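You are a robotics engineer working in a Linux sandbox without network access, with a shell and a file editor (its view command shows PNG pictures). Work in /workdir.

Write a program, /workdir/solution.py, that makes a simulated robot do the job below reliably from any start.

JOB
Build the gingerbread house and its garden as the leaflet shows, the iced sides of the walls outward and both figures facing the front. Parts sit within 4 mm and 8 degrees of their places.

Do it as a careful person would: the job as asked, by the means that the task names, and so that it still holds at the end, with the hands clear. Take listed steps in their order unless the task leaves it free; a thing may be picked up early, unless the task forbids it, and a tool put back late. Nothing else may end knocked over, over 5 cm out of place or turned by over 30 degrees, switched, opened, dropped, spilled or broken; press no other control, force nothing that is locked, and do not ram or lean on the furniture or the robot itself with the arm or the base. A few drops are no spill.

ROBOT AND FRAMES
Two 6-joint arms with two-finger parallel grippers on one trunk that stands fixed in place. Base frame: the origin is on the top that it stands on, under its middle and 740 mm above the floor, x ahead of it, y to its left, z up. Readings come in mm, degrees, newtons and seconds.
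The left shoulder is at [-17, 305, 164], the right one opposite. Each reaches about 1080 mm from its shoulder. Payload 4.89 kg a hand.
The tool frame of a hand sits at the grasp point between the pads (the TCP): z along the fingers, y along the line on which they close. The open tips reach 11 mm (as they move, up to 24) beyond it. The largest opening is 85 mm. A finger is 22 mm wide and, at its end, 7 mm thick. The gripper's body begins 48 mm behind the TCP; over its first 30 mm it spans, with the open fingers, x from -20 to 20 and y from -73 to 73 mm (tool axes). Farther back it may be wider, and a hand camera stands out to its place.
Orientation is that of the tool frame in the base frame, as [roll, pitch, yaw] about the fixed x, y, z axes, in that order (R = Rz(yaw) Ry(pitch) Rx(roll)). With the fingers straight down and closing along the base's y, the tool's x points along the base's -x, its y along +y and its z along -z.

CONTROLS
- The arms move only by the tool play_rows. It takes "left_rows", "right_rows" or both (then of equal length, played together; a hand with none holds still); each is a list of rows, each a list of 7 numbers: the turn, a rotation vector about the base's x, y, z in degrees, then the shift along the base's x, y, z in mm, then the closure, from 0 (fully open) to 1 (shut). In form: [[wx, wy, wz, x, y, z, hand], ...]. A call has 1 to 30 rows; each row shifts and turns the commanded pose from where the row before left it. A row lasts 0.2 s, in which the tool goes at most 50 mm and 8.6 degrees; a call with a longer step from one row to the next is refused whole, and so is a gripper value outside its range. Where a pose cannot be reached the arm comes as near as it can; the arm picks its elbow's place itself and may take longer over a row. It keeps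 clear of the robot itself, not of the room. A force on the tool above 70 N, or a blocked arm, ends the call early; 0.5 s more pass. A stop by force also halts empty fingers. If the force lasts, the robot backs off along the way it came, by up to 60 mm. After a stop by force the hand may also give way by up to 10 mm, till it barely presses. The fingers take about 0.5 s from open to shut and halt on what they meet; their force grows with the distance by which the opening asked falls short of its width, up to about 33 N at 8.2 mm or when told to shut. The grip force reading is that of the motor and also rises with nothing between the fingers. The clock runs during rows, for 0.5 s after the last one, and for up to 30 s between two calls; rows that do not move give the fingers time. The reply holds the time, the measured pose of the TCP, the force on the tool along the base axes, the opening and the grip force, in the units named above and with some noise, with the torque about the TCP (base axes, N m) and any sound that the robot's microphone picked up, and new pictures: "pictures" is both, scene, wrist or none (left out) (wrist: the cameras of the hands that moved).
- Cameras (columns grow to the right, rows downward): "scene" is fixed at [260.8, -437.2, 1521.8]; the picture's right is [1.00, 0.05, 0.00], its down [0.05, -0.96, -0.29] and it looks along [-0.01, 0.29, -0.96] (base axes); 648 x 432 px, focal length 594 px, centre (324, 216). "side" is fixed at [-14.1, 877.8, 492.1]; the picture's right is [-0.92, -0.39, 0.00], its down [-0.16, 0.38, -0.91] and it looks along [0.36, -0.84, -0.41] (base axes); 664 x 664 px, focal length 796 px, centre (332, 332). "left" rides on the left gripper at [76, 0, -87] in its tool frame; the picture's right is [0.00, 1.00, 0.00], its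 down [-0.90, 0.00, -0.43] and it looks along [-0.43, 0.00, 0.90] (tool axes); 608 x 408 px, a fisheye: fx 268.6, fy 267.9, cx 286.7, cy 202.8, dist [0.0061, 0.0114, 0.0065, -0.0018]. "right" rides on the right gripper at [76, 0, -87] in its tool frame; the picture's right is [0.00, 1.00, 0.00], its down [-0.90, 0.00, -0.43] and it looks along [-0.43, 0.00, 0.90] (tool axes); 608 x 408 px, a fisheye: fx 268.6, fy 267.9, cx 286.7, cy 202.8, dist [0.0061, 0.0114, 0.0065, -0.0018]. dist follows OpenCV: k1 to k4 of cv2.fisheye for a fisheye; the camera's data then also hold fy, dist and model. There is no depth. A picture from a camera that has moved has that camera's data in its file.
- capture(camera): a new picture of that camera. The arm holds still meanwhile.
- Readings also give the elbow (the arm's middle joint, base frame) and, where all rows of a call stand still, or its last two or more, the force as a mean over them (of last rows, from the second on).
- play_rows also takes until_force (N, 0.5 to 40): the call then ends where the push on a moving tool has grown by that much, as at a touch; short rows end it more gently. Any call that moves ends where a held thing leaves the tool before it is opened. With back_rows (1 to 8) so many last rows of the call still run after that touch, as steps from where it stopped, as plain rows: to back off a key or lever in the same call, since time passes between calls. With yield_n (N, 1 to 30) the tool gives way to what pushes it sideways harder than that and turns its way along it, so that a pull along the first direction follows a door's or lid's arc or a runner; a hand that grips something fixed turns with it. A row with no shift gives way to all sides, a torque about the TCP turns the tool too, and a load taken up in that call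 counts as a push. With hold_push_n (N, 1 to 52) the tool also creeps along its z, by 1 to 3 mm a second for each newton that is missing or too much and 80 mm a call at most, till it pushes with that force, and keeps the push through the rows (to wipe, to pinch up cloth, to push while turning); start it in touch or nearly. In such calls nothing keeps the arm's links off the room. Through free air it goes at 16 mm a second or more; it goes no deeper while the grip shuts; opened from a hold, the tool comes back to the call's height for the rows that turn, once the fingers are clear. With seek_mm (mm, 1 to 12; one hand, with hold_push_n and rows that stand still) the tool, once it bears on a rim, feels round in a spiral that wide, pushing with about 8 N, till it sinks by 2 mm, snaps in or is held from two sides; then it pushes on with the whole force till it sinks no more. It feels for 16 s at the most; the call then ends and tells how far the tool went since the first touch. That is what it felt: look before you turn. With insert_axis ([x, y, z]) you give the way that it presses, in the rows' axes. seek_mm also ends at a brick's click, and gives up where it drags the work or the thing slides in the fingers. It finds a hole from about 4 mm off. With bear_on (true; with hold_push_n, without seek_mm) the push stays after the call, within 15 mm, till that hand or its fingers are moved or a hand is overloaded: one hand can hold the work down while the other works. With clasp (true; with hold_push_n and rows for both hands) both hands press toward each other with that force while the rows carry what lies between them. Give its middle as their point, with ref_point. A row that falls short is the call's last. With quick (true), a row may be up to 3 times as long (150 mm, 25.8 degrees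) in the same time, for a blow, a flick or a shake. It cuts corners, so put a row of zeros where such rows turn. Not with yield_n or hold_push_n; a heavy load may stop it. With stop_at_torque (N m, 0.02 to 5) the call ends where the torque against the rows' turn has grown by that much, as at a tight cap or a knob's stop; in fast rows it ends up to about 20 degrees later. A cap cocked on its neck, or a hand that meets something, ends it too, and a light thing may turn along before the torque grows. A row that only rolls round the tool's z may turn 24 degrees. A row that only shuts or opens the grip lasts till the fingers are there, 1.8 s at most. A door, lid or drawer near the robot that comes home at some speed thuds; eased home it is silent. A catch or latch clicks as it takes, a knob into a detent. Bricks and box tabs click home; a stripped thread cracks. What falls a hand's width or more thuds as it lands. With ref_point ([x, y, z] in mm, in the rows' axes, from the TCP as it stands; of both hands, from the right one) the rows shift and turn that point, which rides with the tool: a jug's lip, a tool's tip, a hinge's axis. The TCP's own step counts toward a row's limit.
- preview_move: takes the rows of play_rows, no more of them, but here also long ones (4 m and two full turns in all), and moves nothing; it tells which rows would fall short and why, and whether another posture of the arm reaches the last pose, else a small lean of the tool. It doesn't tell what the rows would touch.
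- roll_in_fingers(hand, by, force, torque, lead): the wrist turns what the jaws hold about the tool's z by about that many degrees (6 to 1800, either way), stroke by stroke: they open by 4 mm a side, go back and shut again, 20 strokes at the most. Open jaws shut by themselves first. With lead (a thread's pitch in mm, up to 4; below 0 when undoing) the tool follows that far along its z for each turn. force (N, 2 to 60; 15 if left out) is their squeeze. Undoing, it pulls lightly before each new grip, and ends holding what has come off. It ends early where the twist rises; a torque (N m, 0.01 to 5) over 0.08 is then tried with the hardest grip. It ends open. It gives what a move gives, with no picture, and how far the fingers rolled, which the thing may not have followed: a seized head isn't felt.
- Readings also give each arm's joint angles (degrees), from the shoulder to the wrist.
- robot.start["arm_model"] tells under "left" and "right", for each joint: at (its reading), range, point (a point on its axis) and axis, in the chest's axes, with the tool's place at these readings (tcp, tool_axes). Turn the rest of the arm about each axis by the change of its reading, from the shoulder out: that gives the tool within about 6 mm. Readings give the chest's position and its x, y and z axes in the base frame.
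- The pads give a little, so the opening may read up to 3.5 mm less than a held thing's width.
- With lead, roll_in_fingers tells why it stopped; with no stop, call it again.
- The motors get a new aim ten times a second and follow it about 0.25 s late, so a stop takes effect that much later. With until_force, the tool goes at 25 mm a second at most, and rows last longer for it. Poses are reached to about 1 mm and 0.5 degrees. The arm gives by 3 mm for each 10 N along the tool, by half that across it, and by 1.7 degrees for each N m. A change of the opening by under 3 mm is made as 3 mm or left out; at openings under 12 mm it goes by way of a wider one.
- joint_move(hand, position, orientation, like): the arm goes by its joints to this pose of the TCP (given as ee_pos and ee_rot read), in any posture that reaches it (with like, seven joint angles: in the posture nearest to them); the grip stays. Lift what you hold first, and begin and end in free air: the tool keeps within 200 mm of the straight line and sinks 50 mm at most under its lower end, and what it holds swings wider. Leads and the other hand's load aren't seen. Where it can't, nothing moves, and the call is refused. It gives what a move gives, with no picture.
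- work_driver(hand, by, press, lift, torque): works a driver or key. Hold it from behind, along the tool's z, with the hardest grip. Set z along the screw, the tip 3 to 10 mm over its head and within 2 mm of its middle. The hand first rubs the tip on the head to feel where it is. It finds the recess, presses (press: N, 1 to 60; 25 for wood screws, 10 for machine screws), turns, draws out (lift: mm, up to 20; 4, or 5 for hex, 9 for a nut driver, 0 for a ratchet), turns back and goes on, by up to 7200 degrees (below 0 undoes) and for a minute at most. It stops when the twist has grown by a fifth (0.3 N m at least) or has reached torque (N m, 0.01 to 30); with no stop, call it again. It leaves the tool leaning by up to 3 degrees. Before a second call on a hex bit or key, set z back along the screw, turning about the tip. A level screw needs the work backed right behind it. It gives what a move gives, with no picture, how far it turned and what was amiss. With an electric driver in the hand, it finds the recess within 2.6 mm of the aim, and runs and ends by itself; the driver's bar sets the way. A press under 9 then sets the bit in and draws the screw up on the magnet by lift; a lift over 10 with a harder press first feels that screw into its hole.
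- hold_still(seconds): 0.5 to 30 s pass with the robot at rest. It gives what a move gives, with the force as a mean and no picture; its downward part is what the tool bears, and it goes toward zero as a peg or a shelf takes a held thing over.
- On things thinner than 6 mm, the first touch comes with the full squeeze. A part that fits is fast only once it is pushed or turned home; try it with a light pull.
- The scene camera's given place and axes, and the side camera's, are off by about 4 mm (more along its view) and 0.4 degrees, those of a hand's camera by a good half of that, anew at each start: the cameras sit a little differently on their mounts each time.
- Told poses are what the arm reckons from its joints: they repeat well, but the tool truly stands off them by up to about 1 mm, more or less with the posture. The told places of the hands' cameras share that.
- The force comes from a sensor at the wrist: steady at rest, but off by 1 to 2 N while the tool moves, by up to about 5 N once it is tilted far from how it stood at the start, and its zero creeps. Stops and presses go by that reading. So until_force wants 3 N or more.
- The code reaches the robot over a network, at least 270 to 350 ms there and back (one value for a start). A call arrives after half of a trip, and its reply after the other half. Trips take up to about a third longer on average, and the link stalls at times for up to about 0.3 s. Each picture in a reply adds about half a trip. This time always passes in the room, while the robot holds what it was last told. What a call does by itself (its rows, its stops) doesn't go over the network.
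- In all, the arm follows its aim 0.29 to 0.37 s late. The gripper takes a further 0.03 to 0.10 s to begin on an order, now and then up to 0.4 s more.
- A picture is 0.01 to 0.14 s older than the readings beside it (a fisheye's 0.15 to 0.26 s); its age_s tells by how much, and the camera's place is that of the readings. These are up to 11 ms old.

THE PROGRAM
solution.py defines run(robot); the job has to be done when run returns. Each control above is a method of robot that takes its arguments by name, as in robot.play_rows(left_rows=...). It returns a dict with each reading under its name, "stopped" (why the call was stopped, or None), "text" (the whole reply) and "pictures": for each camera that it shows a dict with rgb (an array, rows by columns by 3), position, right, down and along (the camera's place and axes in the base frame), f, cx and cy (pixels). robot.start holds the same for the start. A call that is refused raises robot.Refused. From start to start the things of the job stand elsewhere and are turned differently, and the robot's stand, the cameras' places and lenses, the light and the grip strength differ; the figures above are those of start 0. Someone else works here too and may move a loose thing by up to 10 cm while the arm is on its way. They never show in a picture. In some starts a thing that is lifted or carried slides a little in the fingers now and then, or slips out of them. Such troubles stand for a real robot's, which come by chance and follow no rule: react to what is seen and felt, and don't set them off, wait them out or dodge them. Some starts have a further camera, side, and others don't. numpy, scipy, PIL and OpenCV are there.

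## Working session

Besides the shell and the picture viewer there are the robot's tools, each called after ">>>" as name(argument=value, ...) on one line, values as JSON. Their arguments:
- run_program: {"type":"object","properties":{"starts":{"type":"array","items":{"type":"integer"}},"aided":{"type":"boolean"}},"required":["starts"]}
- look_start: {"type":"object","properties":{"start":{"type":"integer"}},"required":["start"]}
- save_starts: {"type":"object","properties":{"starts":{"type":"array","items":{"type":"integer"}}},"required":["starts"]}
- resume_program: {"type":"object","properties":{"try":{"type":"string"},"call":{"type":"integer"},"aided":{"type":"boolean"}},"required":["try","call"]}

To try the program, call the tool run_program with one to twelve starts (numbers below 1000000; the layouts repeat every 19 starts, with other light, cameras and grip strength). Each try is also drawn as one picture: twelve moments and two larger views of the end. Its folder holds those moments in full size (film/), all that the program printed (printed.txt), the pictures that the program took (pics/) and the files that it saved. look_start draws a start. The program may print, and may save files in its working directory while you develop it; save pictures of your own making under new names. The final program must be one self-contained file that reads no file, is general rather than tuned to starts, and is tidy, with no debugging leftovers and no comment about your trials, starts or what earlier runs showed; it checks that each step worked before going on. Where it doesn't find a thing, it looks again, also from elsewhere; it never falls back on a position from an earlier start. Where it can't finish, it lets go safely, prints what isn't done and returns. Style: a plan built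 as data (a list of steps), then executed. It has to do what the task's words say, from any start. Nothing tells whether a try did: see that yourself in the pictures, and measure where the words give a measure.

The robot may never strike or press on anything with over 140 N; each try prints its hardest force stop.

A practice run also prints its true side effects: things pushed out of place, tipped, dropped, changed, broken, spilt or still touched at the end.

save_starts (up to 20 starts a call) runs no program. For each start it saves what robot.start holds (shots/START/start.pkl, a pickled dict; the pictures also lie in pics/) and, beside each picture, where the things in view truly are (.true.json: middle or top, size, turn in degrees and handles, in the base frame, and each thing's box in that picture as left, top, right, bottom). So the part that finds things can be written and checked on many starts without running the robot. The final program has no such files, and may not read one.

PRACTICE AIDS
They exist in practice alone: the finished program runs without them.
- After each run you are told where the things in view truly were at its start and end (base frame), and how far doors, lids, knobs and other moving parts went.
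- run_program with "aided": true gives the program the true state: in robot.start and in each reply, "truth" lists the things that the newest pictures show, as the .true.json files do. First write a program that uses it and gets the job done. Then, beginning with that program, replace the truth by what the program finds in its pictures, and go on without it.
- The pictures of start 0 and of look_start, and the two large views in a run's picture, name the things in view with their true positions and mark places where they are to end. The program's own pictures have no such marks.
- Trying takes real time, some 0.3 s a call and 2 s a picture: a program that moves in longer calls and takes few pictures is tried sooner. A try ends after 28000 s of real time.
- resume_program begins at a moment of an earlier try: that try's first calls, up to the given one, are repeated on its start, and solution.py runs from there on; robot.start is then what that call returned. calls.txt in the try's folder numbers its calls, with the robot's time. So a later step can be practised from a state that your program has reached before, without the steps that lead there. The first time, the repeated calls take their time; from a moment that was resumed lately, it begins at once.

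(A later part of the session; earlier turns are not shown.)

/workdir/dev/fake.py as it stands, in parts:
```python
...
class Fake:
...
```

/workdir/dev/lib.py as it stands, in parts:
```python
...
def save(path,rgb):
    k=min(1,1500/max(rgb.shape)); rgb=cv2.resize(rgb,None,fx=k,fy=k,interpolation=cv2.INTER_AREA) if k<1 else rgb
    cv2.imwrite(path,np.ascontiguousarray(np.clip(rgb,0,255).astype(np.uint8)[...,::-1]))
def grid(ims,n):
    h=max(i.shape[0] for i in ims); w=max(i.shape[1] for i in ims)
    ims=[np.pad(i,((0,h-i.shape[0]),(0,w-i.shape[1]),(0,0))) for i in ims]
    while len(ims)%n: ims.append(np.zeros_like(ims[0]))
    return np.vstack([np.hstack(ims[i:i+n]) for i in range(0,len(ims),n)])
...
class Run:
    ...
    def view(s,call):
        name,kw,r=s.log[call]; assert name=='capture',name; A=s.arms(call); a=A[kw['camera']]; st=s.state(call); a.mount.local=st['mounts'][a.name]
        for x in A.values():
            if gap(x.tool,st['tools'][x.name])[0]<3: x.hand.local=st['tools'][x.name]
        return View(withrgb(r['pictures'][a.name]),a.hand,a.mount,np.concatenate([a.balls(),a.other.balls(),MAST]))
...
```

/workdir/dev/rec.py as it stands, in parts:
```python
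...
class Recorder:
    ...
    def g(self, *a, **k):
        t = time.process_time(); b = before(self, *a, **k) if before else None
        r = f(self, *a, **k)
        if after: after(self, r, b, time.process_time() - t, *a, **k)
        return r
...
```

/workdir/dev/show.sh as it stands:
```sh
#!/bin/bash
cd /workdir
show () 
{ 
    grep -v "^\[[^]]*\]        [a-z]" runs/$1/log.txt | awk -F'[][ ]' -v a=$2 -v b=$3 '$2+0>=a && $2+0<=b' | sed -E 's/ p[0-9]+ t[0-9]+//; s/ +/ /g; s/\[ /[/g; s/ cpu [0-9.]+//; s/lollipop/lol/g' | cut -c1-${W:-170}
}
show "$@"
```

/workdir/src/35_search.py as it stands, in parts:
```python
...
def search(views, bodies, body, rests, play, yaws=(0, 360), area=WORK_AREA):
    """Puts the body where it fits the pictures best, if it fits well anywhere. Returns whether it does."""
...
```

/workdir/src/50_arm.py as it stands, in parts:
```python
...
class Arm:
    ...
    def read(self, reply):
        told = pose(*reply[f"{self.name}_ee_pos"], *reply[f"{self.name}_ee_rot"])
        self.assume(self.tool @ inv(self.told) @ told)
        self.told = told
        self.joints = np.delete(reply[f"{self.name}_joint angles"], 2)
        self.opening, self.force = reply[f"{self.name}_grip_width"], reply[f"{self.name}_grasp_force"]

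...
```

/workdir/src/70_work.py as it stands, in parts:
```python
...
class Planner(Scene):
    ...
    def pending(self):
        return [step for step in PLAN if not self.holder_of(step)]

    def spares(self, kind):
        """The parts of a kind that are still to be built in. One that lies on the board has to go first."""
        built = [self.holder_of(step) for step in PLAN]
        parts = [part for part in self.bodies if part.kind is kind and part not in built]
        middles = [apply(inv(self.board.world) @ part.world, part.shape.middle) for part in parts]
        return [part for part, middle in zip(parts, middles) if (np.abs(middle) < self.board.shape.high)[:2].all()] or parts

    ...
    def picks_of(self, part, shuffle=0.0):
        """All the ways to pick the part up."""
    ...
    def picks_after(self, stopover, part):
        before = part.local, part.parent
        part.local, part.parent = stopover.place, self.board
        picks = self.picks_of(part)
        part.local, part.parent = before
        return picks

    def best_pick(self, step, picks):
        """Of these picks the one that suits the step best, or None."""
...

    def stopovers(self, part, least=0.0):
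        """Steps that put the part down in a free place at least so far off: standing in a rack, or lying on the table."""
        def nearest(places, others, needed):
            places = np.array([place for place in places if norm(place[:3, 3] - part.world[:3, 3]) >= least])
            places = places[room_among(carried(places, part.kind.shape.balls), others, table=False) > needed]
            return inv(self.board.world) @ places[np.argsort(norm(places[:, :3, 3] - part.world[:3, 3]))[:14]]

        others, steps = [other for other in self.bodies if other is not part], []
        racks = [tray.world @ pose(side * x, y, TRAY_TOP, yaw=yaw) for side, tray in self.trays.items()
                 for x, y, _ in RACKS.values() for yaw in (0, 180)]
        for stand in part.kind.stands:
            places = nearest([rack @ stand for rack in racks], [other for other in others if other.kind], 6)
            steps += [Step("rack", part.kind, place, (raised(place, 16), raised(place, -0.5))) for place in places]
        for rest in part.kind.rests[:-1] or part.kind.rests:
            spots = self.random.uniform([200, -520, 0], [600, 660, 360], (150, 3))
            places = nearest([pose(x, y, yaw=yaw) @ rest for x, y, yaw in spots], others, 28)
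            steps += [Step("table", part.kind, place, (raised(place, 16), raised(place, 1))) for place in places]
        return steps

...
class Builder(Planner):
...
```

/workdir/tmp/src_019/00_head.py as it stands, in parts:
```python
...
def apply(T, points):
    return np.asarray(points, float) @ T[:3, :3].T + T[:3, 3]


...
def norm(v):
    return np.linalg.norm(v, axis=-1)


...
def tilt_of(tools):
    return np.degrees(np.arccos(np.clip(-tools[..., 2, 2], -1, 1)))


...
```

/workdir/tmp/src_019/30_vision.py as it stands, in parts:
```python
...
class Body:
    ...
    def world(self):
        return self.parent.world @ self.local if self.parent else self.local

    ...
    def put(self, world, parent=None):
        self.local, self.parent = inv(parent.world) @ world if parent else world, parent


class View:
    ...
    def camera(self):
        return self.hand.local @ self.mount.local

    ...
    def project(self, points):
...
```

```bash
cd /workdir; cat dev/fake2.py; cat dev/z.py | head -30; ls runs/024_start50/ runs/024_start50/film | head -40
```

```text
# planning-only test from a state of a run: fake2.py RUN:regex-of-log-line ...
import sys,re
_args=sys.argv[1:]; _n=__name__; __name__='x'
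exec(open('/workdir/dev/fake.py').read())
VERB=False; TRIES=6
def state_survey(self,views):
    if self.board in self.bodies: return []
    S=ST['bodies']; g=lambda n:[T for m,T,p in S if m==n]
    self.board.local,=g('board'); self.leaflet.local,=g('leaflet'); self.trays[-1].local,self.trays[1].local=g('tray')
    left=list(self.parts)
    for n,T,par in S:
        p=next((p for p in left if p.name==n),None)
        if p: left.remove(p); p.parent=None; p.local=T
        if p and par=='board': p.put(T,self.board)
    self.bodies+=[self.board,self.leaflet,*self.trays.values(),*[p for p in self.parts if p not in left]]; return []
Scene.survey=state_survey
Scene.calibrate=lambda s,v:None
Builder.check_lean=lambda *a:Match(90,100)
for a in _args:
    run_,rx=a.split(':'); R=Run(run_); c=next(int(l[1:].split()[0]) for l in open(R.dir+'/log.txt') if re.search(rx,l)); ST=[s for s in R.states if s['call']<=c][-1]
    F=Fake(0); OUT=[]; t=time.time(); run(F); print(a,f'cpu {time.time()-t:.0f}',*OUT,flush=True)
exec(open('/workdir/dev/lib.py').read())
# z.py RUN:name:call,call,... : zoomed crops round a part, no overlay
ims=[]
for arg in sys.argv[1:]:
    if '=' in arg: continue
    run,name,calls=arg.split(':'); R=Run(run); size=float(next((a[2:] for a in sys.argv if a.startswith('s=')),45))
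    for part in calls.split(','):
      for c in range(int(part.split('-')[0]),int(part.split('-')[-1])+1):
        if R.log[c][0]!='capture': continue
        v=R.view(c); B=[b for b in state_bodies(R.state(c)) if name in b.name]
        if not B: continue
        P=apply(B[0].world,B[0].shape.middle); p=v.project(P[None])[0]; s=268*size/norm(P-v.camera[:3,3]); k=300/(2*s)
        im=cv2.warpAffine(v.rgb.astype(np.float32),np.array([[k,0,150-k*p[0]],[0,k,150-k*p[1]]]),(300,300),flags=cv2.INTER_CUBIC); im=np.clip(im,0,255).astype(np.uint8)
        cv2.putText(im,f'{run[-3:]} {c}',(3,14),0,0.5,(255,0,0),1); ims.append(im)
save('/workdir/tmp/a.png',grid(ims,5))
runs/024_start50/:
calls.txt
film
film.png
log.txt
pics
printed.txt
rec.pkl
solution.py
states.pkl

runs/024_start50/film:
00_0s.png
01_38s.png
02_102s.png
03_135s.png
04_176s.png
05_222s.png
06_292s.png
07_370s.png
08_474s.png
09_553s.png
10_689s.png
11_848s.png
```

```bash
cd /workdir; export OMP_NUM_THREADS=1; cat > tmp/ends.py <<'EOF'
exec(open('/workdir/dev/lib.py').read())
import glob
ims=[]
for s,P in ((50,(425,-56,18)),(51,(430,380,8)),(52,(324,445,28)),(56,(404,191,20)),(57,None),(59,(513,-268,12)),(60,None),(61,(180,0,36))):
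    R=Run(f'024_start{s}')
    if P is None:
        b=[T for n,T,p in R.states[-1]['bodies'] if n=='board'][0]; P=apply(b,[0,36,50])
    P=np.array(P,float); best=None
    cs=[c for c in range(len(R.log)) if R.log[c][0]=='capture'][-25:]
    for c in cs:
        v=R.view(c); p=v.project(P[None])[0]; d=norm(P-v.camera[:3,3])
        if 60<p[0]<540 and 50<p[1]<300 and (best is None or d<best[0]): best=(d,c,v,p)
    d,c,v,p=best; sz=268*110/d; k=380/(2*sz)
    im=cv2.warpAffine(v.rgb.astype(np.float32),np.array([[k,0,190-k*p[0]],[0,k,190-k*p[1]]]),(380,380),flags=cv2.INTER_CUBIC); im=np.clip(im,0,255).astype(np.uint8)
    cv2.putText(im,f'{s} {c}',(3,14),0,0.5,(255,0,0),1); ims.append(im)
save('/workdir/tmp/a.png',grid(ims,4))
EOF
python3 tmp/ends.py; grep -h DROP runs/024_start*/log.txt | wc -l;  grep DROP runs/024_start*/log.txt | sed -E 's/runs.024_start//; s/.log.txt:\[([0-9]+) p[0-9]+ t[0-9]+\] DROP/ \1/; s/ +/ /g' | cut -c1-60 | paste - - 
```

```text
24
50 79 gable [398.7 -80. 97. 0.6 -0. -89.5]	51 49 gable [397. 317.8 94.5 0.4 0. -72. ]
52 71 gable [301.9 51.7 120.8 0.2 -0.1 -89.8]	52 436 forked tree half [308.9 34.7 50.9 -0.4 0.2 -3.1]
52 621 gingerbread man [325.6 385.1 87.5 -0.2 2.4 -89.9]	53 234 candy stick [ 329.4 -104.5 126. 0.9 0.3 -33.8]
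53 400 gingerbread man [340. 441.6 52.8 0.2 0.5 -87.6]	53 700 fence [337.6 238.5 159.1 5.9 0.4 163.3]
54 103 wall [ 344.3 221.1 94.8 -0.1 0.1 -123.8]	54 483 snowman [ 351.7 -163. 88.1 0.1 -1.2 -89.2]
54 693 fence [ 267.4 -188.8 122.7 -0.2 -0.4 -66.4]	55 242 candy stick [ 347.8 9.4 110.7 -0.7 0.4 -129.2]
55 324 forked tree half [ 358.4 -127.3 48.4 -0.2 0.3 -104.9]	55 698 fence [ 253.5 -174.2 101.9 -0.2 0.5 -66.1]
56 98 wall [ 368.4 209.2 99.1 -0.1 0.2 -129.5]	57 190 roof panel [201.6 152.9 224.1 -36.3 14.5 116.7]
58 454 gingerbread man [194. 181.7 108.2 0.3 -0.2 -89.3]	58 880 fence [247.6 38.7 155.3 0. 0.2 -89.7]
59 80 gable [333.3 -58.5 102.1 0.5 -0.1 -90.1]	59 258 roof panel [ 289.4 175. 192.2 -38.4 19.3 -104.3]
60 100 wall [ 361. 327.5 66.8 -0.4 0.2 -106.5]	60 318 roof panel [337.7 131.5 189.9 13.4 23.7 94.4]
61 136 wall [313.1 281.7 132.7 0.1 0.1 -78.4]	61 270 roof panel [238.4 -6.3 162.5 17.6 1.6 94. ]
```

View /workdir/tmp/a.png

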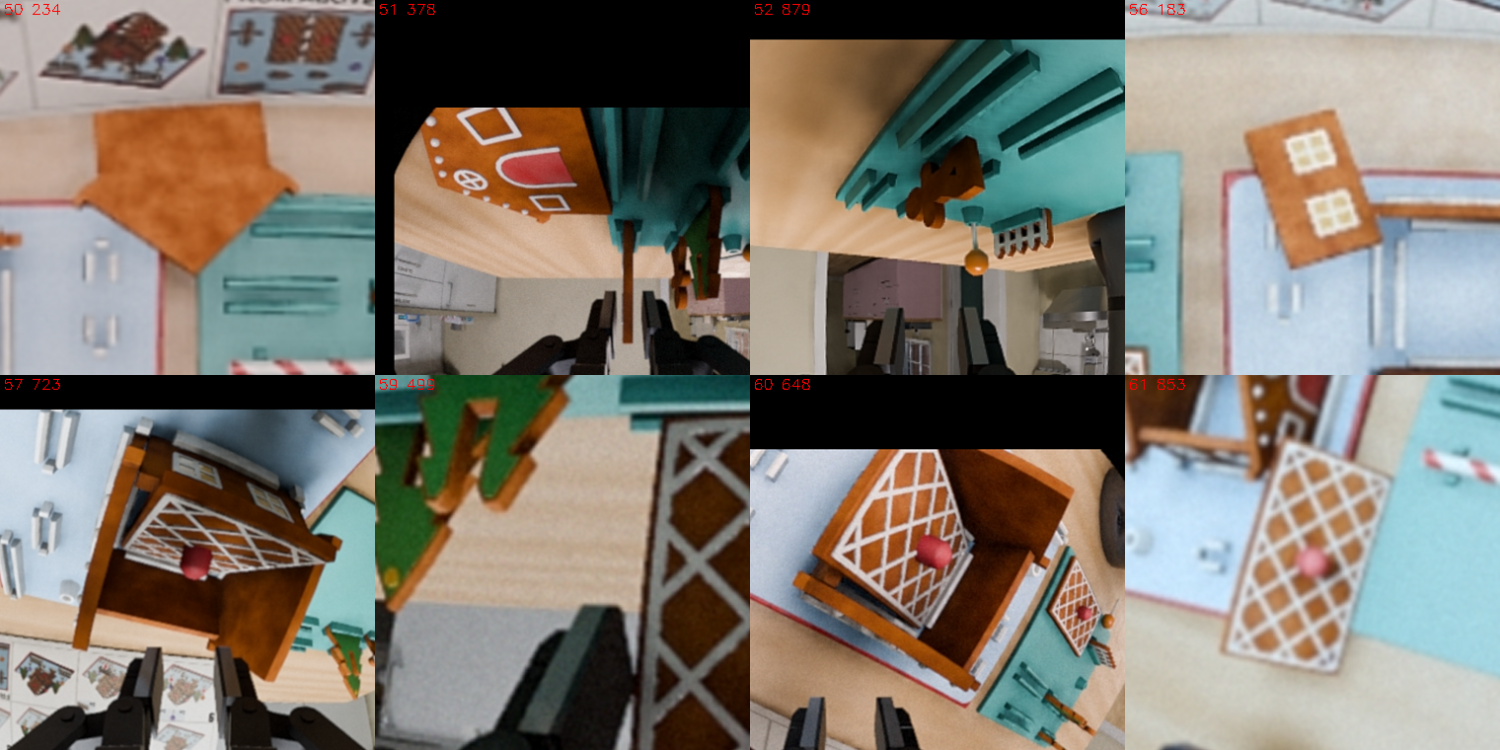

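```bash
cd /workdir; export OMP_NUM_THREADS=1; cat dev/fake.py; cat > dev/why.py <<'EOF'
import sys,re
_args=sys.argv[1:]; __name__='x'
exec(open('/workdir/dev/fake.py').read())
def from_state(a):
    run_,rx=a.split(':')[:2]; R=Run(run_); c=next(int(l[1:].split()[0]) for l in open(R.dir+'/log.txt') if re.search(rx,l)); S=[s for s in R.states if s['call']<=c][-1]['bodies']
    self=Builder(Fake(0)); g=lambda n:[T for m,T,p in S if m==n]
    self.board.local,=g('board'); self.leaflet.local,=g('leaflet'); self.trays[-1].local,self.trays[1].local=g('tray')
    left=list(self.parts)
    for n,T,par in S:
        p=next((p for p in left if p.name==n),None)
        if p: left.remove(p); p.parent=None; p.local=T
        if p and par=='board': p.put(T,self.board)
    self.bodies+=[self.board,self.leaflet,*self.trays.values(),*[p for p in self.parts if p not in left]]
    return self
def s6(T): return np.r_[T[:3,3],Rotation.from_matrix(T[:3,:3]).as_euler('xyz',degrees=True)].round(0)
for a in _args:
    B=from_state(a); step=B.pending()[0]; print(a,step.name,'leaflet',s6(B.leaflet.world),'board',s6(B.board.world))
    for part in B.spares(step.kind):
        picks=B.picks_of(part); print('  ',part.name,s6(part.world),[(p.arm.name[0],part.kind.grips.index(p.grip),len(p.holds),int(tilt_of(part.world@p.holds).min()),int(tilt_of(part.world@p.holds).max())) for p in picks])
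        if picks:
            so=B.stopovers(part); f=[s for s in so if B.best_pick(s,picks)]
            print('   direct',B.best_pick(step,picks) is not None,'stopovers',collections.Counter(s.name for s in so),'reachable',collections.Counter(s.name for s in f),'final from',collections.Counter(s.name for s in so if B.best_pick(step,B.picks_after(s,part))))
EOF
python3 dev/why.py "024_start50:no way" "024_start56:no way" "024_start61:no way" "024_start51:STEP front gable 0"
```

```text
# planning-only test: true world = stored survey, vision stubbed
exec(open('/workdir/dev/lib.py').read())
def heading(T): return np.degrees(np.arctan2(T[1,0],T[0,0]))
class Fake:
    class Refused(Exception): pass
    def __init__(s,n):
        s.start=pickle.load(open(f'/workdir/shots/{n}/start.pkl','rb')); s.r=dict(s.start); s.T={h:pose(*s.r[h+'_ee_pos'],*s.r[h+'_ee_rot']) for h in('left','right')}; s.rows=0; s.B=None; s.carry=0; s.high=0
    def play_rows(s,**kw):
        for h,sd in (('left',1),('right',-1)):
            for row in kw.get(h+'_rows',[]):
                assert norm(row[:3])<8.6 and norm(row[3:6])<50,row
                s.T[h][:3,:3]=Rotation.from_rotvec(row[:3],degrees=True).as_matrix()@s.T[h][:3,:3]; s.T[h][:3,3]+=row[3:6]; s.rows+=1
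                s.r[h+'_grip_width']=float(np.interp(row[6],[0,.5,.7,.9,1],[85.2,42.4,25.1,8.9,0])); s.r[h+'_grasp_force']=5.0
                if s.B and s.B.arms[sd<0].load: s.carry+=norm(row[3:6]); s.high=max(s.high,s.T[h][2,3])
            s.r[h+'_ee_pos']=s.T[h][:3,3].copy(); s.r[h+'_ee_rot']=Rotation.from_matrix(s.T[h][:3,:3]).as_euler('xyz',degrees=True); s.r[h+'_joint angles']=np.insert(joints_at(sd,s.T[h])[0],2,0)
        s.rows+=4
        return {**s.r,'stopped':None}
    def capture(s,camera): return s.start
def fit(views,bodies,shown,play,*a,**k): return {b:Match(90,100) for b in shown}
def settle(*a): return Match(90,100)
def candidates(*a): return []
def find_stem(v,T): return T,5
Evidence=lambda *a:None
View.depth_of=lambda s,b:None
def fake_survey(self,views):
    if self.board in self.bodies: return []
    S=pickle.load(open(f'/workdir/tmp/surv{N}.pkl','rb')); g=lambda n:[T for m,T in S if m==n]
    self.board.local,=g('board'); self.leaflet.local,=g('leaflet'); self.trays[1].local,self.trays[-1].local=g('tray')
    for p,T in zip(self.parts[-5:],g('roof')+g('stick')+g('lolli')):
        p.local=T
        if p.kind is ROOF: p.local=pose(*T[:2,3],8,yaw=heading(T))
        if p.kind is STICK: p.local=pose(*T[:2,3],13.7,yaw=heading(T))
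        if p.kind.grips[0].ball and T[2,2]<0.7:
            on=any((np.abs(apply(inv(t.world),T[:3,3])[:2])<[116,111]).all() for t in self.trays.values()); p.local=T.copy(); p.local[2,3]=18.5 if on else 10.5
    self.bodies+=[self.board,self.leaflet,*self.trays.values(),*self.parts]; self.unsure|=set(self.parts[-5:]); return []
Scene.survey=fake_survey
_pick=Builder.grasp; _set=Builder.set_down; _watch=Scene.watch
def pick(self,arm,part,grip,hold):
    F.B=self; F.carry=F.high=0; g=part.kind.grips.index(grip); OUT.append(f'{part.name[:4]}{"/"+str(g) if g else ""}:{arm.name[0].upper()}{tilt_of(part.world@hold):.0f}'); _pick(self,arm,part,grip,hold)
def set_down(self,arm,step):
    _set(self,arm,step); OUT[-1]+=f'>{tilt_of(arm.tool):.0f}'+('*' if step not in PLAN else '')+(f'[{F.carry:.0f},{F.high:.0f}]' if VERB or F.carry>900 or F.high>330 else '')
def watch(self,arm,points,*a,**k):
    v=_watch(self,arm,points,*a,**k)
    if not v: OUT.append('(NOVIEW)')
    elif VERB: d=v[0].camera[:3,3]-points.mean(0); OUT.append(f'(d{norm(d):.0f} e{np.degrees(np.arcsin(d[2]/norm(d))):.0f})')
    return v
Builder.grasp=pick; Builder.set_down=set_down; Scene.watch=watch
TRIES=4
if __name__=='__main__':
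  VERB='-v' in sys.argv
  for N in [int(a) for a in sys.argv[1:] if a!='-v']:
    F=Fake(N); OUT=[]; t=time.time()
    run(F)
    print(N,f'sim {F.rows*.2:.0f}s cpu {time.time()-t:.0f}',*OUT,flush=True)
024_start50:no way front gable leaflet [470.  31.   0.   0.   0. -86.] board [309. 101.   1.   0.   0. -91.]
   gable [475. -52.   5.  77.  -3. -85.] []
024_start56:no way left wall leaflet [501. 122.   0.   0.  -0. -91.] board [305. 100.   0.   0.   0. -90.]
   wall [ 397.  218.   25. -101.  -16. -161.] [('l', 1, 13, 10, 29), ('r', 1, 12, 10, 29)]
   direct False stopovers Counter({'table': 28, 'rack': 18}) reachable Counter({'table': 14}) final from Counter({'rack': 6})
024_start61:no way right roof panel leaflet [453. 237.   0.   0.  -0. -93.] board [ 272.  123.    1.    0.    0. -175.]
024_start51:STEP front gable 0 front gable leaflet [468. 108.   0.   0.  -0. -95.] board [296. 102.   0.  -0.   0. -90.]
   gable [405. 354.  11. -95.   0. -89.] []
```

```bash
cd /workdir; W=190 dev/show.sh 024_start52 154 345 | grep -v "   grip\|felt\|fit 1\|survey" | cut -c1-185 | head -75
```

```text
[154] fit 2 board 0.86/2068 [-0.1 0. -0. 0. -0. -0. ]; wall 0.87/150 [-0.4 -0.1 0.1 -0.3 -0.1 0.2]; gable 0.84/165 ; gable 0.74/458
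[154] placed left wall off by [-0.4 -0.1 0.1 -0.3 -0.1 0.2]
[154] STEP right wall 0
[154] chose right wall [291.2 103.6 11.9 0.1 0.1 -0. ] cost 3.4
[154] pick left wall [298.6 -72.9 8. 0. 0. -90.2] grip 0 tilt 0 tool in part [0. -0. 59.9 180. 0. -0. ]
[161] fit 2 tray 0.78/1206 [0.1 0. 0. -0. 0. 0. ]; wall 0.73/205 [1.3 -0.2 0.4 -0.2 0.1 0.2]
[166] grip 6.45 -> 6.7 1.6
[168] grip 6.4 -> 6.7 3.4
[174] fit 2 board 0.85/1581 [0.5 -0.1 0. 0. -0. 0. ]
[174] held doubt [1.9 0.2 0.5 0.4 0.2 0.4] w 6.7 2.3 on board [27.6 36.8 136.2 0.5 -0.2 114.8]
[177] fit 2 board 0.86/1581 [-0.2 0.2 -0. -0. 0. -0. ]; gable 0.72/309 ; wall 0.83/118 ; gable 0.74/163
[177] held [-0.2 -0. -0.3 0.1 -0.1 0.1] w 6.7 2.6 on board [28.8 36.5 115.6 -0. 0.1 114.7]
[180] fit 2 board 0.77/1619 [0.2 -0.1 0. -0. 0. 0.1]; gable 0.04/433 ; wall 0.87/77 ; gable 0.71/143
[180] SETBACK the wall does not sit in the fingers as it did
[185] STEP right wall 1
[189] fit 2 board 0.83/1782 [-0.3 0.6 -0. 0. -0. 0. ]
[189] held doubt [-3.9 -0.3 0.1 0.1 32.6 -0.3] w 6.7 2.9 on board [19.6 54. 143.4 0.3 -32.4 115. ]
[192] fit 2 board 0.82/1678 [0. -0.2 0. -0. -0. 0. ]; gable 0.07/453 ; wall 0.77/115 ; gable 0.76/209
[192] held [-0.4 0.2 -0.3 -0.2 -0.1 0.5] w 6.7 3.1 on board [29.4 35.8 116.1 -0.2 0. 114.7]
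[195] fit 2 board 0.77/1542 [0.1 0.2 0. -0. 0. 0.1]; gable 0.13/665 ; wall 0.85/55 ; gable 0.53/149
[195] held [0.4 -0. 0.7 0.1 -0.1 -0. ] w 6.7 2.4 on board [28.3 35.6 53.8 -0.2 0.1 114.7]
[198] fit 2 board 0.74/1587 [0. -0.1 0. -0. -0. -0.1]; gable 0.07/576 ; gable 0.59/87
[198] held [-0.3 0.1 -0.2 0.6 -3.5 0.7] w 6.7 2.4 on board [45.8 33.7 53.2 0.6 3.5 89.5]
[202] fit 2 board 0.72/1649 [-0.2 0.2 -0. -0. -0. -0. ]; gable 0.06/558 ; gable 0.59/90
[202] held [-0. 0. -0.1 0.1 -1.7 0.2] w 6.7 2.6 on board [46.1 34.3 54.4 0.1 1.6 89.7]
[205] fit 2 board 0.69/1511 [0.3 -0. 0. -0. -0. 0. ]; gable 0.08/622 ; wall 0.72/21 ; gable 0.68/95
[205] held [-0.9 0. -0.4 -0.2 -9.6 0.1] w 6.7 2.4 on board [46.3 27.6 28.2 -0.2 9.8 89.7]
[209] fit 2 board 0.61/1540 [-0.2 -0.1 0. 0. -0. -0.1]; gable 0.04/593 ; wall 0.70/29 ; gable 0.64/105
[209] held [-0.5 -0. -0.1 0. 2. -0.2] w 6.7 2.9 on board [47.2 37.2 27.7 -0.1 -2.2 90.4]
[210] stopped: stopped in row 6 (left hand): the force on the tool changed by as much as was asked; the commanded pose now lies on the row's line, as far along as the tool got [2.2, 0.4
[212] fit 2 board 0.62/1479 [0. 0. -0. -0. -0. 0.]; gable 0.07/621 ; wall 0.74/22 ; gable 0.71/106
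[212] held doubt [-1.8 0.1 -0.8 0.1 11.3 0.1] w 6.7 2.7 on board [45.5 43. 24.5 0.4 -11.3 90.1]
[213] SETBACK the wall has shifted too far in the fingers
[218] STEP right wall 2
[223] fit 2 tray 0.77/973 [1.1 -0.4 -0. 0. 0. 0.1]
[223] held doubt [9.8 -0.3 0.4 -0.2 0. -0.7] w 6.7 2.3 on board [-211.9 45.6 46.3 -0.3 0.1 0.7]
[226] fit 2 tray 0.73/947 [0.1 -0. -0. -0. 0. 0.1]
[226] held [0.2 -0. -0.1 -0.1 0.1 -0.1] w 6.7 2.3 on board [-222. 46.2 24.8 -0.1 -0.6 -0.2]
[229] fit 2 tray 0.73/904 [-0.2 -0.1 0. -0. 0. -0.1]
[229] held [0.1 0. -0.2 -0.1 0.2 0.1] w 6.7 2.8 on board [-221.3 45.9 8.4 0.2 -0.4 0.1]
[233] fit 2 tray 0.79/921 [0.1 -0. -0. 0. 0. -0. ]; wall 0.78/148 [0.2 -0.5 -0.7 -0. -0.3 0.6]
[233] placed rack off by [0.2 -0.5 -0.7 -0. -0.3 0.6]
[233] STEP right wall 3
[233] chose right wall [291.1 103.6 11.9 0. 0.1 -0. ] cost 3.5
[233] pick left wall [300.6 372. 7.4 -0. -0.4 -89.4] grip 0 tilt 0 tool in part [0. -0. 59.9 180. 0. -0. ]
[238] fit 2 tray 0.87/999 [-0.1 0.1 -0. 0. 0. -0. ]; wall 0.89/211 [-0.7 -0.4 0.6 -0.3 0.4 0.1]
[241] grip 6.5 -> 6.7 3.5
[247] fit 2 board 0.77/1580 [0.3 0.2 0. 0. 0. 0.1]
[247] held doubt [-0.7 0.5 -0.2 0.5 0.1 -0. ] w 6.7 3.7 on board [28.1 34.3 137. 0.4 0.3 114.8]
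[250] fit 2 board 0.75/1648 [0. 0. -0. 0. -0. 0.]; gable 0.00/330 ; wall 0.74/117 ; gable 0.70/163
[250] held [-0.1 -0. -0.4 0.1 -0. 0. ] w 6.7 3.2 on board [28.7 36.5 115.4 0.3 -0.1 115.1]
[253] fit 2 board 0.73/1612 [0. -0.1 0. -0. 0. -0. ]; gable 0.01/433 ; wall 0.86/76 ; gable 0.65/141
[253] held [0.1 -0. 0.2 0.2 -0.1 -0. ] w 6.7 3.7 on board [28.2 36.2 53.7 0. -0.3 115.1]
[256] fit 2 board 0.71/1688 [0. 0. -0. -0. 0. -0.1]; gable 0.03/423 ; wall 0.87/64 ; gable 0.57/103
[256] held [-0.2 -0.1 0.2 0.3 0.1 0.1] w 6.7 3.5 on board [46. 35.7 53.3 0.4 0. 90. ]
[259] fit 2 board 0.65/1597 [-0. -0.1 0. -0. 0. 0. ]; gable 0.01/508 ; wall 0.82/92 ; gable 0.62/126
[259] held [0. 0. 0.2 0.1 0.2 -0.1] w 6.7 3.5 on board [46.7 36.2 28. -0.2 -0.2 90.1]
[262] fit 2 board 0.83/1523 [-0.1 -0. -0. -0. -0. 0. ]; gable 0.71/576 ; wall 0.73/65 ; gable 0.62/136
[262] held [-0.6 0. -1.3 0.1 0.9 -0. ] w 6.7 3.7 on board [46.3 36.4 12.6 0.4 -0.7 89.6]
[266] fit 2 board 0.85/1634 [-0.1 0. -0. 0. -0. 0. ]; wall 0.92/344 [0. 0.7 0.2 1.1 -0.1 -0.2]; gable 0.78/434 ; wall 0.79/94 ; gable 0.65/159
[266] placed right wall off by [0. 0.7 0.2 1.1 -0.1 -0.2]
[266] STEP left roof panel 0
[270] fit 2 tray 0.85/834 [-0.2 0.4 -0. 0. -0. -0. ]; roof panel 0.94/2238 [-0.1 -0.1 0.2 -0.1 -0.1 -0. ]
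[270] inspected roof panel [230.5 386.8 7.4 0. -0.3 -90.7] -> [230.9 386.7 8.1 -0.1 0.2 -90.8]
[274] fit 2 tray 0.78/916 [-0.5 0.4 -0. 0. -0. -0. ]; roof panel 0.90/2306 [-0. 0. -0. 0. -0. -0.]
[274] inspected roof panel [191.6 -91. 8.2 -0.8 -0.2 90. ] -> [191. -90.8 8.1 0. 0.1 89.8]
[274] chose left roof panel [291.3 179.7 91. 40. -0.1 -180. ] cost 4.8
[274] pick left roof panel [191. -90.8 8.1 0. 0.1 89.8] grip 0 tilt 0 tool in part [0. 0. 33.5 180. 0. 30. ]
[280] fit 2 tray 0.84/871 [-0.1 -0.1 0. 0. 0. 0. ]; roof panel 0.98/2287 [0.1 0.1 -0.1 -0. 0. -0. ]
[283] grip 13.9 -> 15.9 6.6
[288] fit 2 board 0.92/2002 [-0.1 -0.3 -0. -0. -0. 0. ]; gable 0.75/244 ; gable 0.86/83
[288] held doubt [0.2 0.6 0.3 0.6 -0.5 -0. ] w 15.9 6.7 on board [-36. 36.5 124.5 40.2 0.8 -89.4]
[291] fit 2 board 0.91/2032 [-0.3 0.1 -0. -0. -0. 0. ]; gable 0.80/253 ; wall 0.91/109 ; gable 0.84/93
[291] held [-0. -0. 0.1 -0. -0.1 0. ] w 15.9 6.8 on board [-35.7 36.3 102.6 40.1 0.2 -89.9]
[294] fit 2 board 0.91/2074 [-0. -0.2 -0. -0. -0. 0. ]; gable 0.80/229 ; wall 0.92/110 ; gable 0.80/99
```

```bash
cd /workdir; W=150 dev/show.sh 024_start52 345 620 | grep  "STEP\|SETBACK\|placed\|DROP\|STANCE\|stopped\|roof\|gable" | sed -E 's/\[[-0-9. ]*\];/;/g; s/fit [0-9] board [0-9.\/]* ;//' | cut -c1-135 | head -60
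```

```text
[354]  gable 0.28/46 ; wall 0.58/234 ; roof panel 0.91/682 ; gable 0.44/56
[357]  gable 0.16/35 ; wall 0.56/197 ; roof panel 0.91/766 ; gable 0.36/43
[360]  gable 0.25/40 ; wall 0.67/166 ; roof panel 0.91/803 ; gable 0.38/44
[363]  gable 0.23/40 ; wall 0.68/164 ; roof panel 0.90/840 ; gable 0.43/46
[367]  roof panel 0.92/2129 ; gable 0.27/37 ; wall 0.67/164 ; roof panel
[367] placed right roof panel off by [-0.2 0.9 -0.2 0.1 -0.1 -0. ]
[367] STEP candy stick 0
[387]  roof panel 0.84/826 ; roof panel 0.92/1921
[390]  wall 0.61/141 ; roof panel 0.83/840 ; roof panel 0.91/1975
[393]  gable 0.54/36 ; wall 0.61/141 ; roof panel 0.85/787 ; gable 0.65/52 ; roof panel 0.90/1980
[397]  candy stick 0.96/90 ; gable 0.58/37 ; wall 0.63/141 ; roof panel 0.8
[397] placed candy stick off by [0. -0.5 1.1 -0. 0.3 -0.2]
[397] STEP left forked tree half 0
[414]  tray 0.82/801 ; gable 0.60/17 ; wall 0.57/45 ; roof panel 0.92/1981
[417]  tray 0.79/774 ; gable 0.68/16 ; wall 0.52/59 ; roof panel 0.91/1949 ; gab
[420]  tray 0.79/759 ; gable 0.53/13 ; wall 0.48/76 ; roof panel 0.90/1789 ; gable 
[424] placed left forked tree half off by [0.1 0.3 -0.4 -0. -0.2 -0. ]
[424] STEP right forked tree half 0
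[436] DROP forked tree half [308.9 34.7 50.9 -0.4 0.2 -3.1]
[438] SETBACK the forked tree half has slipped out of the fingers
[454] STEP right forked tree half 1
[474]  tray 0.84/333 ; gable 0.67/134 ; wall 0.78/22 ; roof panel 0.85/946
[477]  tray 0.71/455 ; gable 0.62/140 ; wall 0.80/33 ; gable 0.17/11 ; roof 
[478] stopped: stopped in row 6 (left hand): the force on the tool changed by as much as was asked; the commanded pose now lies on the 
[480]  tray 0.63/489 ; gable 0.63/141 ; wall 0.84/45 ; gable 0.12/9 ; roof pan
[482] stopped: stopped in row 8 (left hand): the force on the tool changed by as much as was asked; the commanded pose now lies on the 
[484]  tray 0.61/490 ; gable 0.66/140 ; wall 0.87/39 ; gable 0.03/9 ; roof 
[486] stopped: stopped in row 8 (left hand): the force on the tool changed by as much as was asked; the commanded pose now lies on the 
[488]  tray 0.62/507 ; gable 0.62/140 ; wall 0.86/39 ; gable 0.09/9 ; roof pane
[489] SETBACK the forked tree half does not go into its place
[492] stopped: stopped in row 12 (left hand): the held thing left the tool; the commanded pose is now the measured one [1.9, -3.7, -0.3
[493] SETBACK the forked tree half has slipped out of the fingers
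[512] STEP right forked tree half 3
[531]  tray 0.85/380 ; gable 0.33/10 ; wall 0.58/9 ; roof panel 0.15/1231
[534]  tray 0.76/478 ; gable 0.36/24 ; wall 0.83/37 ; roof panel 0.14/1165
[535] stopped: stopped in row 8 (right hand): the force on the tool changed by as much as was asked; the commanded pose now lies on the
[537]  tray 0.71/565 ; gable 0.35/30 ; wall 0.84/70 ; roof panel 0.17/1053
[541] placed right forked tree half off by [-0.3 -0.3 -0.3 -0.5 0. -0.8]
[541] STEP left pointed tree half 0
[559]  tray 0.89/627 ; wall 0.33/26 ; forked tree half 0.29/220 ; roof pane
[559] SETBACK the board is not where it was
[567] STEP left pointed tree half 1
[573]  tray 0.77/355 ; wall 0.65/41 ; forked tree half 0.72/231 ; roof panel 
[576]  tray 0.76/345 ; wall 0.65/35 ; forked tree half 0.70/229 ; roof panel
[579]  tray 0.76/370 ; gable 0.15/180 ; wall 0.57/45 ; forked tree half 0.74/
[583] STANCE [-0.1 -0.3 -0. 3.1 0. -0.2]
[583] placed left pointed tree half off by [0.8 0.6 -2.7 0.6 0.1 2.7]
[583] STEP right pointed tree half 0
[600]  tray 0.84/579 ; wall 0.42/40 ; candy stick 0.75/82 ; roof panel 0.16/1
[603]  tray 0.83/593 ; wall 0.38/40 ; candy stick 0.74/95 ; roof panel 0.17/1693 ;
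[606]  tray 0.88/539 ; gable 0.16/32 ; wall 0.39/40 ; gable 0.17/10 ; roof p
[610] placed right pointed tree half off by [-0.2 0.5 -0. -0.4 0.4 1. ]
[610] STEP gingerbread man 0
```

```bash
cd /workdir; sed -n 95,260p src/30_vision.py
```

```text
def look_up(image, pixels):
    column, row = np.moveaxis(np.round(pixels).astype(int), -1, 0)
    return image[np.clip(row, 0, image.shape[0] - 1), np.clip(column, 0, image.shape[1] - 1)]


OPPONENT = np.array([[0.13, 0.13, 0.13], [1.0, -1.0, 0.0], [0.0, 1.0, -1.0]]).T
HALF_PIXELS = np.arange(-5, 6) * 0.5
WINDOW = np.exp(-0.5 * (HALF_PIXELS / 1.5) ** 2)


class Edges:
    """Points on those edges of a body that should show in a view, each with its expected colour step."""

    def __init__(self, view, body, bodies, spacing=4.0):
        self.view, self.body = view, body
        shape, T = body.shape, body.world
        eye = apply(inv(T), view.camera[:3, 3])
        facing = np.einsum("esk,ek->es", shape.sides, eye - shape.ends[:, 0]) > 0
        sharp = np.einsum("ek,ek->e", shape.sides[:, 0], shape.sides[:, 1]) < 0.9
        chosen = np.flatnonzero((facing[:, 0] != facing[:, 1]) | (facing.all(1) & sharp))
        ends = view.project(apply(T, shape.ends[chosen]))
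        counts = np.floor(np.minimum(norm(ends[:, 1] - ends[:, 0]), 600) / spacing + 0.6).astype(int)
        self.edge = np.repeat(chosen, counts)
        self.fraction = np.concatenate([[], *((np.arange(n) + 0.5) / max(n, 1) for n in counts)])
        span = shape.ends[self.edge, 1] - shape.ends[self.edge, 0]
        self.points, self.tangents = shape.ends[self.edge, 0] + self.fraction[:, None] * span, unit(span)
        self.keep(view.shows(self.locate()[0]))

        _, depth, _ = view.draw(bodies, self.locate()[0])
        self.keep(depth > norm(self.points - eye) - 1.0)
        pixels, normals = self.locate()
        across = np.arange(-6, 7) * 0.5 + 0.25
        colour, _, hidden = view.draw(bodies, pixels[:, None] + across[:-1, None] * normals[:, None])
        steps = np.diff(colour @ OPPONENT, axis=1) / (colour.mean((1, 2))[:, None, None] + 25)
        own = norm(steps[:, 5])
        blur = np.exp(-0.5 * ((HALF_PIXELS[:, None] - HALF_PIXELS) / 0.7) ** 2)
        pattern = np.einsum("ij,njc->nic", blur / blur[5].sum(), steps) * WINDOW[:, None]
        strength = np.sqrt((pattern ** 2).sum((1, 2)))
        good = (own > 0.05) & (strength > 0.018) & ~hidden.any(1)
        self.keep(good)
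        self.pattern, self.strength = (pattern / np.maximum(strength, 1e-9)[:, None, None])[good], strength[good]
        self.targets = self.normals = self.weights = None

    def keep(self, mask):
        self.points, self.tangents = self.points[mask], self.tangents[mask]
        self.edge, self.fraction = self.edge[mask], self.fraction[mask]

    def locate(self):
        T = self.body.world
        pixels = self.view.project(apply(T, self.points))
        along = unit(self.view.project(apply(T, self.points + 0.2 * self.tangents)) - pixels)
        return pixels, along[:, ::-1] * [-1, 1]

    def match(self, reach):
        """Looks across each edge, up to reach pixels, for the expected colour step."""
        pixels, normals = self.locate()
        self.targets, self.normals, self.weights = pixels, normals, np.zeros(len(pixels))
        if not len(pixels):
            return
        half = int(round(2 * reach)) + 1
        across = np.arange(-half - 6, half + 6) * 0.5 + 0.25
        line = pixels[:, None] + across[:, None] * normals[:, None]
        along = normals[:, None, ::-1] * [1, -1]
        colour = sum(self.view.colours(line + k * along) for k in (-1, 0, 1)) / 3
        slide = np.lib.stride_tricks.sliding_window_view
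        steps = slide(np.diff(colour @ OPPONENT, axis=1), 11, axis=1) * WINDOW
        brightness = slide(colour.mean(2), 12, axis=1).mean(2) + 25
        response = np.einsum("nsck,nkc->ns", steps, self.pattern)
        likeness = response / np.sqrt((steps ** 2).sum((2, 3)) + 1e-5 * brightness ** 2)
        contrast = np.minimum(response / brightness / self.strength[:, None], 1.0)
        offsets = np.arange(-half, half + 1) * 0.5
        peak = np.zeros(response.shape, bool)
        peak[:, 1:-1] = (response[:, 1:-1] >= response[:, :-2]) & (response[:, 1:-1] > response[:, 2:])
        quality = np.where(peak & (contrast > 0.2) & (likeness > 0.5), np.sqrt(np.abs(contrast)) * likeness ** 2, 0)
        best = np.clip((quality * np.exp(-0.5 * (offsets / reach) ** 2)).argmax(1), 1, 2 * half - 1)
        rows = np.arange(len(best))
        before, at, after = (response[rows, best + k] for k in (-1, 0, 1))
        fine = np.clip(0.5 * (before - after) / np.minimum(before - 2 * at + after, -1e-9), -0.5, 0.5)
        self.targets = pixels + (offsets[best] + 0.5 * fine)[:, None] * normals
        self.weights = quality[rows, best] * np.minimum(self.strength / 0.05, 1.0)

    def misses(self):
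        return ((self.locate()[0] - self.targets) * self.normals).sum(1)

    def slopes(self):
        """How the misses change with a twist of each frame that carries the body or the camera."""
        points = apply(self.body.world, self.points)
        here = self.view.project(points)
        gradient = np.stack([((self.view.project(points + 0.1 * axis) - here) * self.normals).sum(1) / 0.1
                             for axis in np.eye(3)], axis=1)
        links = [(link, link.world, 1) for link in self.body.chain()]
        links += [(self.view.hand, self.view.hand.local, -1), (self.view.mount, self.view.camera, -1)]
        result = []
        for link, frame, sign in links:
            g = sign * gradient @ frame[:3, :3]
            result.append((link, np.c_[g, np.radians(np.cross(apply(inv(frame), points), g))]))
        return result

    def agreement(self):
        """The weight of the points that lie on a matching edge, and the weight to be expected."""
        worth = np.minimum(self.strength / 0.05, 1.0)
        found = worth * (self.weights > 0) * np.exp(-0.5 * (self.misses() / 0.9) ** 2)
        return found.sum(), worth.sum() * self.body.shape.clarity


@dataclass(frozen=True)
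class Match:
    """How many of a body's edge points were found in the pictures, and how many were expected."""
    found: float
    expected: float

    @property
    def share(self):
        return self.found / (self.expected + 3)

    @property
    def score(self):
        return self.found - 0.3 * self.expected

    @property
    def good(self):
        return self.share > 0.5

    @property
    def missing(self):
        return self.expected > 15 and self.share < 0.4

    @property
    def absent(self):
        return self.found < 0.4 * self.expected - 7


def fit(views, bodies, shown, play, reaches=(7, 4, 2.5, 1.5), spacing=4.0):
    """Moves the frames in `play` till the edges of the `shown` bodies lie on those of the pictures.

    `play` gives for each frame how far it may be off in each of its own six directions. Returns a match
    for each shown body."""
    start = {link: link.local for link in play}
    column = {link: slice(6 * i, 6 * i + 6) for i, link in enumerate(play)}
    spread = np.maximum(np.concatenate([[], *play.values()]), 1e-4)
    groups = []
    for stage, reach in enumerate(reaches):
        if stage in (0, len(reaches) - 2):
            groups = [Edges(view, body, bodies, spacing) for view in views for body in shown]
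        for edges in groups:
            edges.match(reach)
        slopes = [np.zeros((len(edges.points), len(spread))) for edges in groups]
        for edges, J in zip(groups, slopes):
            for link, slope in edges.slopes():
                if link in play:
                    J[:, column[link]] += slope
        for scale in (0.6 * reach, 0.35 * reach, 0.25 * reach) if play else ():
            away = np.concatenate([twist_of(inv(start[link]) @ link.local) for link in play])
            normal, pull = np.diag(spread ** -2.0), -away / spread ** 2
            for edges, J in zip(groups, slopes):
                misses = edges.misses()
                weights = edges.weights / (1 + (misses / scale) ** 2) ** 2
                normal += J.T @ (J * weights[:, None])
                pull -= J.T @ (weights * misses)
            change = np.linalg.solve(normal, pull)
            for link in play:
                link.local = link.local @ twisted(change[column[link]])
    return {body: Match(*np.sum([edges.agreement() for edges in groups if edges.body is body], axis=0)) for body in shown}
```

```bash
cd /workdir; cp -r src tmp/src_024; sed -n 260,285p src/30_vision.py; grep -n "def \|^class " dev/lib.py | cut -c1-140; for s in 52 57 59 60; do grep -n "seemed to be\|inspected" runs/024_start$s/log.txt | tail -4 | sed -E 's/ +/ /g' | cut -c1-140; done
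```

```text
def settle(views, bodies, body, frame, starts, play):
    """Fits the body by the frame that carries it, from each of several starts, and keeps the best outcome.

    A start is a pose of the frame and how much it is disliked. Returns the match."""
    def tried(start, cost):
        frame.local = start
        match = fit(views, bodies, [body], {frame: play}, (9, 5, 2.5, 1.5))[body]
        return match.score - cost, frame.local, match

    _, frame.local, match = max(itertools.starmap(tried, starts), key=lambda outcome: outcome[0])
    return match


HUES = np.array([[1 / 3, 1 / 3, 1 / 3], [1.5, -1.5, 0.0], [0.0, 1.5, -1.5]]).T


def stem_scores(view, ball, directions):
    """How plainly the picture shows a grey stem from the ball in each direction, be it lighter or darker than its ground."""
    eye = view.camera[:3, 3]
    points = ball + np.arange(BALL_RADIUS + 2.5, BALL_HEIGHT - 2, 2.5)[:, None] * directions[:, None]
    pixels, rays = view.project(points), unit(points - eye)
    sideways = view.project(points + unit(np.cross(directions[:, None], rays))) - pixels
    blur = 1.3 * norm(ball - eye) / view.focal[0]

    def hues(offset):
4:def loadpic(path):
6:def pics(run,cam=''):
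8:def save(path,rgb):
11:def grid(ims,n):
16:def rect(view,T,x0,x1,y0,y1,res,step=10,plane='xy'):
27:def overlay(view,bodies,show,k=3,crop=True,spacing=3.0,pad=15):
38:def render(view,bodies,s=1):
41:def show6(T): 
44:def recorded(run):
54:def withrgb(p): return {**p,'rgb':cv2.imread(p['file'])[...,::-1].copy()}
55:class _R: pass
56:def views_of(run,mounts=None):
64:def survey_run(s): return glob.glob(f'/workdir/runs/00[45]_start{s}')[0]
65:def fixed_view(p,balls=None):
68:def shape_fit(P,make,items,names,reach=2.0,iters=3,extra=None,sigma=1.0):
95:def run3_views(idx):
98:    def tool(i,h):
106:def state_bodies(st):
116:class Run:
117:    def __init__(s,name):
119:    def state(s,call): return next((st for st in s.states if st['call']>=call),s.states[-1])
120:    def arms(s,call):
126:    def view(s,call):
131:    def show(s,call,names,k=3,pad=15,near=None):
135:    def calls(s,a,b):
141:def row_tools(T,rows):
146:def best_faces(runs,name,side=-1,n=4,pars=('hand','board','tray',None),axis=1):
160:def items_for(runs,name,limit={},pars=('board','tray'),dist=270,nominal=True,every=1,play=(0.6,0.3,0.2,0.3,0.1,0.3)):
528:[813 p284 t2566] SETBACK the gingerbread man is not where it seemed to be
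539:[833 p290 t2656] SETBACK the gingerbread man is not where it seemed to be
550:[853 p296 t2744] SETBACK the gingerbread man is not where it seemed to be
562:[879 p304 t2855] SETBACK the gingerbread man is not where it seemed to be
121:[175 p68 t452] inspected roof panel [210.5 279.2 7.7 -1. 0.2 88. ] -> [210.5 279.1 8.4 0. 0.1 88.1] cpu 11
123:[179 p70 t471] inspected roof panel [ 181.5 -187.1 7.9 1. 0.2 -89.3] -> [ 180.9 -186.6 8.3 -0.2 0. -89.5] cpu 11
186:[292 p99 t950] SETBACK the wall is not where it seemed to be
429:[723 p205 t2824] inspected wall [232.2 123.3 17.3 6.6 -0.4 -51.1] -> [246.1 108.1 3.5 90. 0. -96. ] cpu 6
221:[349 p114 t1004] inspected roof panel [ 313.3 212. 35.9 -177.1 36.8 89.1] -> [ 314.9 212.1 42.7 -174. 35.3 89.6] cpu 6
237:[374 p121 t1088] inspected roof panel [ 314.9 212.1 42.7 -174. 35.3 89.6] -> [ 314.3 210.4 41.1 -176.5 33.9 89.5] cpu 6
253:[399 p128 t1173] inspected roof panel [ 314.3 210.4 41.1 -176.5 33.9 89.5] -> [ 314. 210.3 39.8 -175.6 36.1 89.5] cpu 5
269:[423 p135 t1249] inspected roof panel [ 314. 210.3 39.8 -175.6 36.1 89.5] -> [ 314.2 210.6 40.5 -175.1 36.9 89.4] cpu 6
237:[379 p126 t1104] SETBACK the wall is not where it seemed to be
269:[428 p139 t1307] SETBACK the wall is not where it seemed to be
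358:[591 p176 t2001] SETBACK the wall is not where it seemed to be
389:[650 p190 t2250] SETBACK the wall is not where it seemed to be
```

```bash
cd /workdir; W=150 dev/show.sh 024_start59 246 520 | grep  "STEP\|SETBACK\|placed\|DROP\|stopped\|pick\|inspected\|held" | sed -E 's/tool in part.*//' | cut -c1-125 | head -42; echo; W=150 dev/show.sh 024_start57 28 300 | grep  "STEP\|SETBACK\|DROP\|survey" | cut -c1-100 | head -30; cat runs/024_start57/printed.txt | cut -c1-100 | head -3
```

```text
[246] placed left roof panel off by [-0.4 0.7 -0.2 -0. 0. -0. ]
[246] STEP right roof panel 0
[246] pick left roof panel [193.6 337.5 8.3 -0.1 0.1 87. ] grip 1 tilt 24 
[258] DROP roof panel [289.4 175. 192.2 -38.4 19.3 -104.3]
[260] SETBACK the roof panel has slipped out of the fingers
[276] STEP right roof panel 1
[280] SETBACK the roof panel is not where it seemed to be
[296] STEP right roof panel 2
[300] inspected roof panel [312.4 187.9 24.1 -179.7 17.1 87.7] -> [313.5 206.7 35.3 177.3 31.1 89.1]
[300] pick left roof panel [313.5 206.7 35.3 177.3 31.1 89.1] grip 3 tilt 17 
[304] SETBACK the roof panel is not where it was
[320] STEP right roof panel 3
[324] inspected roof panel [313.5 206.7 35.3 177.3 31.1 89.1] -> [313.3 212. 35.9 -177.1 36.8 89.1]
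[324] pick left roof panel [313.3 212. 35.9 -177.1 36.8 89.1] grip 3 tilt 11 
[329] SETBACK the roof panel is not where it was
[345] STEP right roof panel 4
[349] inspected roof panel [313.3 212. 35.9 -177.1 36.8 89.1] -> [314.9 212.1 42.7 -174. 35.3 89.6]
[349] pick left roof panel [314.9 212.1 42.7 -174. 35.3 89.6] grip 3 tilt 13 
[354] SETBACK the roof panel is not where it was
[370] STEP right roof panel 5
[374] inspected roof panel [314.9 212.1 42.7 -174. 35.3 89.6] -> [314.3 210.4 41.1 -176.5 33.9 89.5]
[374] pick left roof panel [314.3 210.4 41.1 -176.5 33.9 89.5] grip 3 tilt 14 
[379] SETBACK the roof panel is not where it was
[395] STEP right roof panel 6
[399] inspected roof panel [314.3 210.4 41.1 -176.5 33.9 89.5] -> [314. 210.3 39.8 -175.6 36.1 89.5]
[399] pick right roof panel [314. 210.3 39.8 -175.6 36.1 89.5] grip 3 tilt 24 
[403] SETBACK the roof panel is not where it was
[419] STEP right roof panel 7
[423] inspected roof panel [314. 210.3 39.8 -175.6 36.1 89.5] -> [314.2 210.6 40.5 -175.1 36.9 89.4]
[423] pick right roof panel [314.2 210.6 40.5 -175.1 36.9 89.4] grip 3 tilt 12 
[441] SETBACK the roof panel does not sit in the fingers as it did
[457] STEP right roof panel 8
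[461] SETBACK the roof panel does not sit in the fingers as it did
[477] STEP right roof panel 9
[481] SETBACK the roof panel does not sit in the fingers as it did
[497] STEP right roof panel 10
[501] SETBACK the roof panel does not sit in the fingers as it did
[517] STEP right roof panel 11

[32] STEP back gable 0
[51] SETBACK the board is not where it was
[59] survey lost []
[59] STEP back gable 1
[73] STEP front gable 0
[101] STEP left wall 0
[136] STEP right wall 0
[171] STEP left roof panel 0
[190] DROP roof panel [201.6 152.9 224.1 -36.3 14.5 116.7]
[192] SETBACK the roof panel has slipped out of the fingers
[213] survey lost ['roof panel', 'wall']
[217] SETBACK the right arm cannot make way
[233] survey lost ['wall', 'roof panel']
[233] SETBACK the left arm cannot make way
[249] survey lost ['wall', 'roof panel']
[266] survey lost ['roof panel']
[288] survey lost ['roof panel']
[288] STEP left wall 2
[292] SETBACK the wall is not where it seemed to be
back gable: the board is not where it was
left roof panel: the roof panel has slipped out of the fingers
left roof panel: the right arm cannot make way
```

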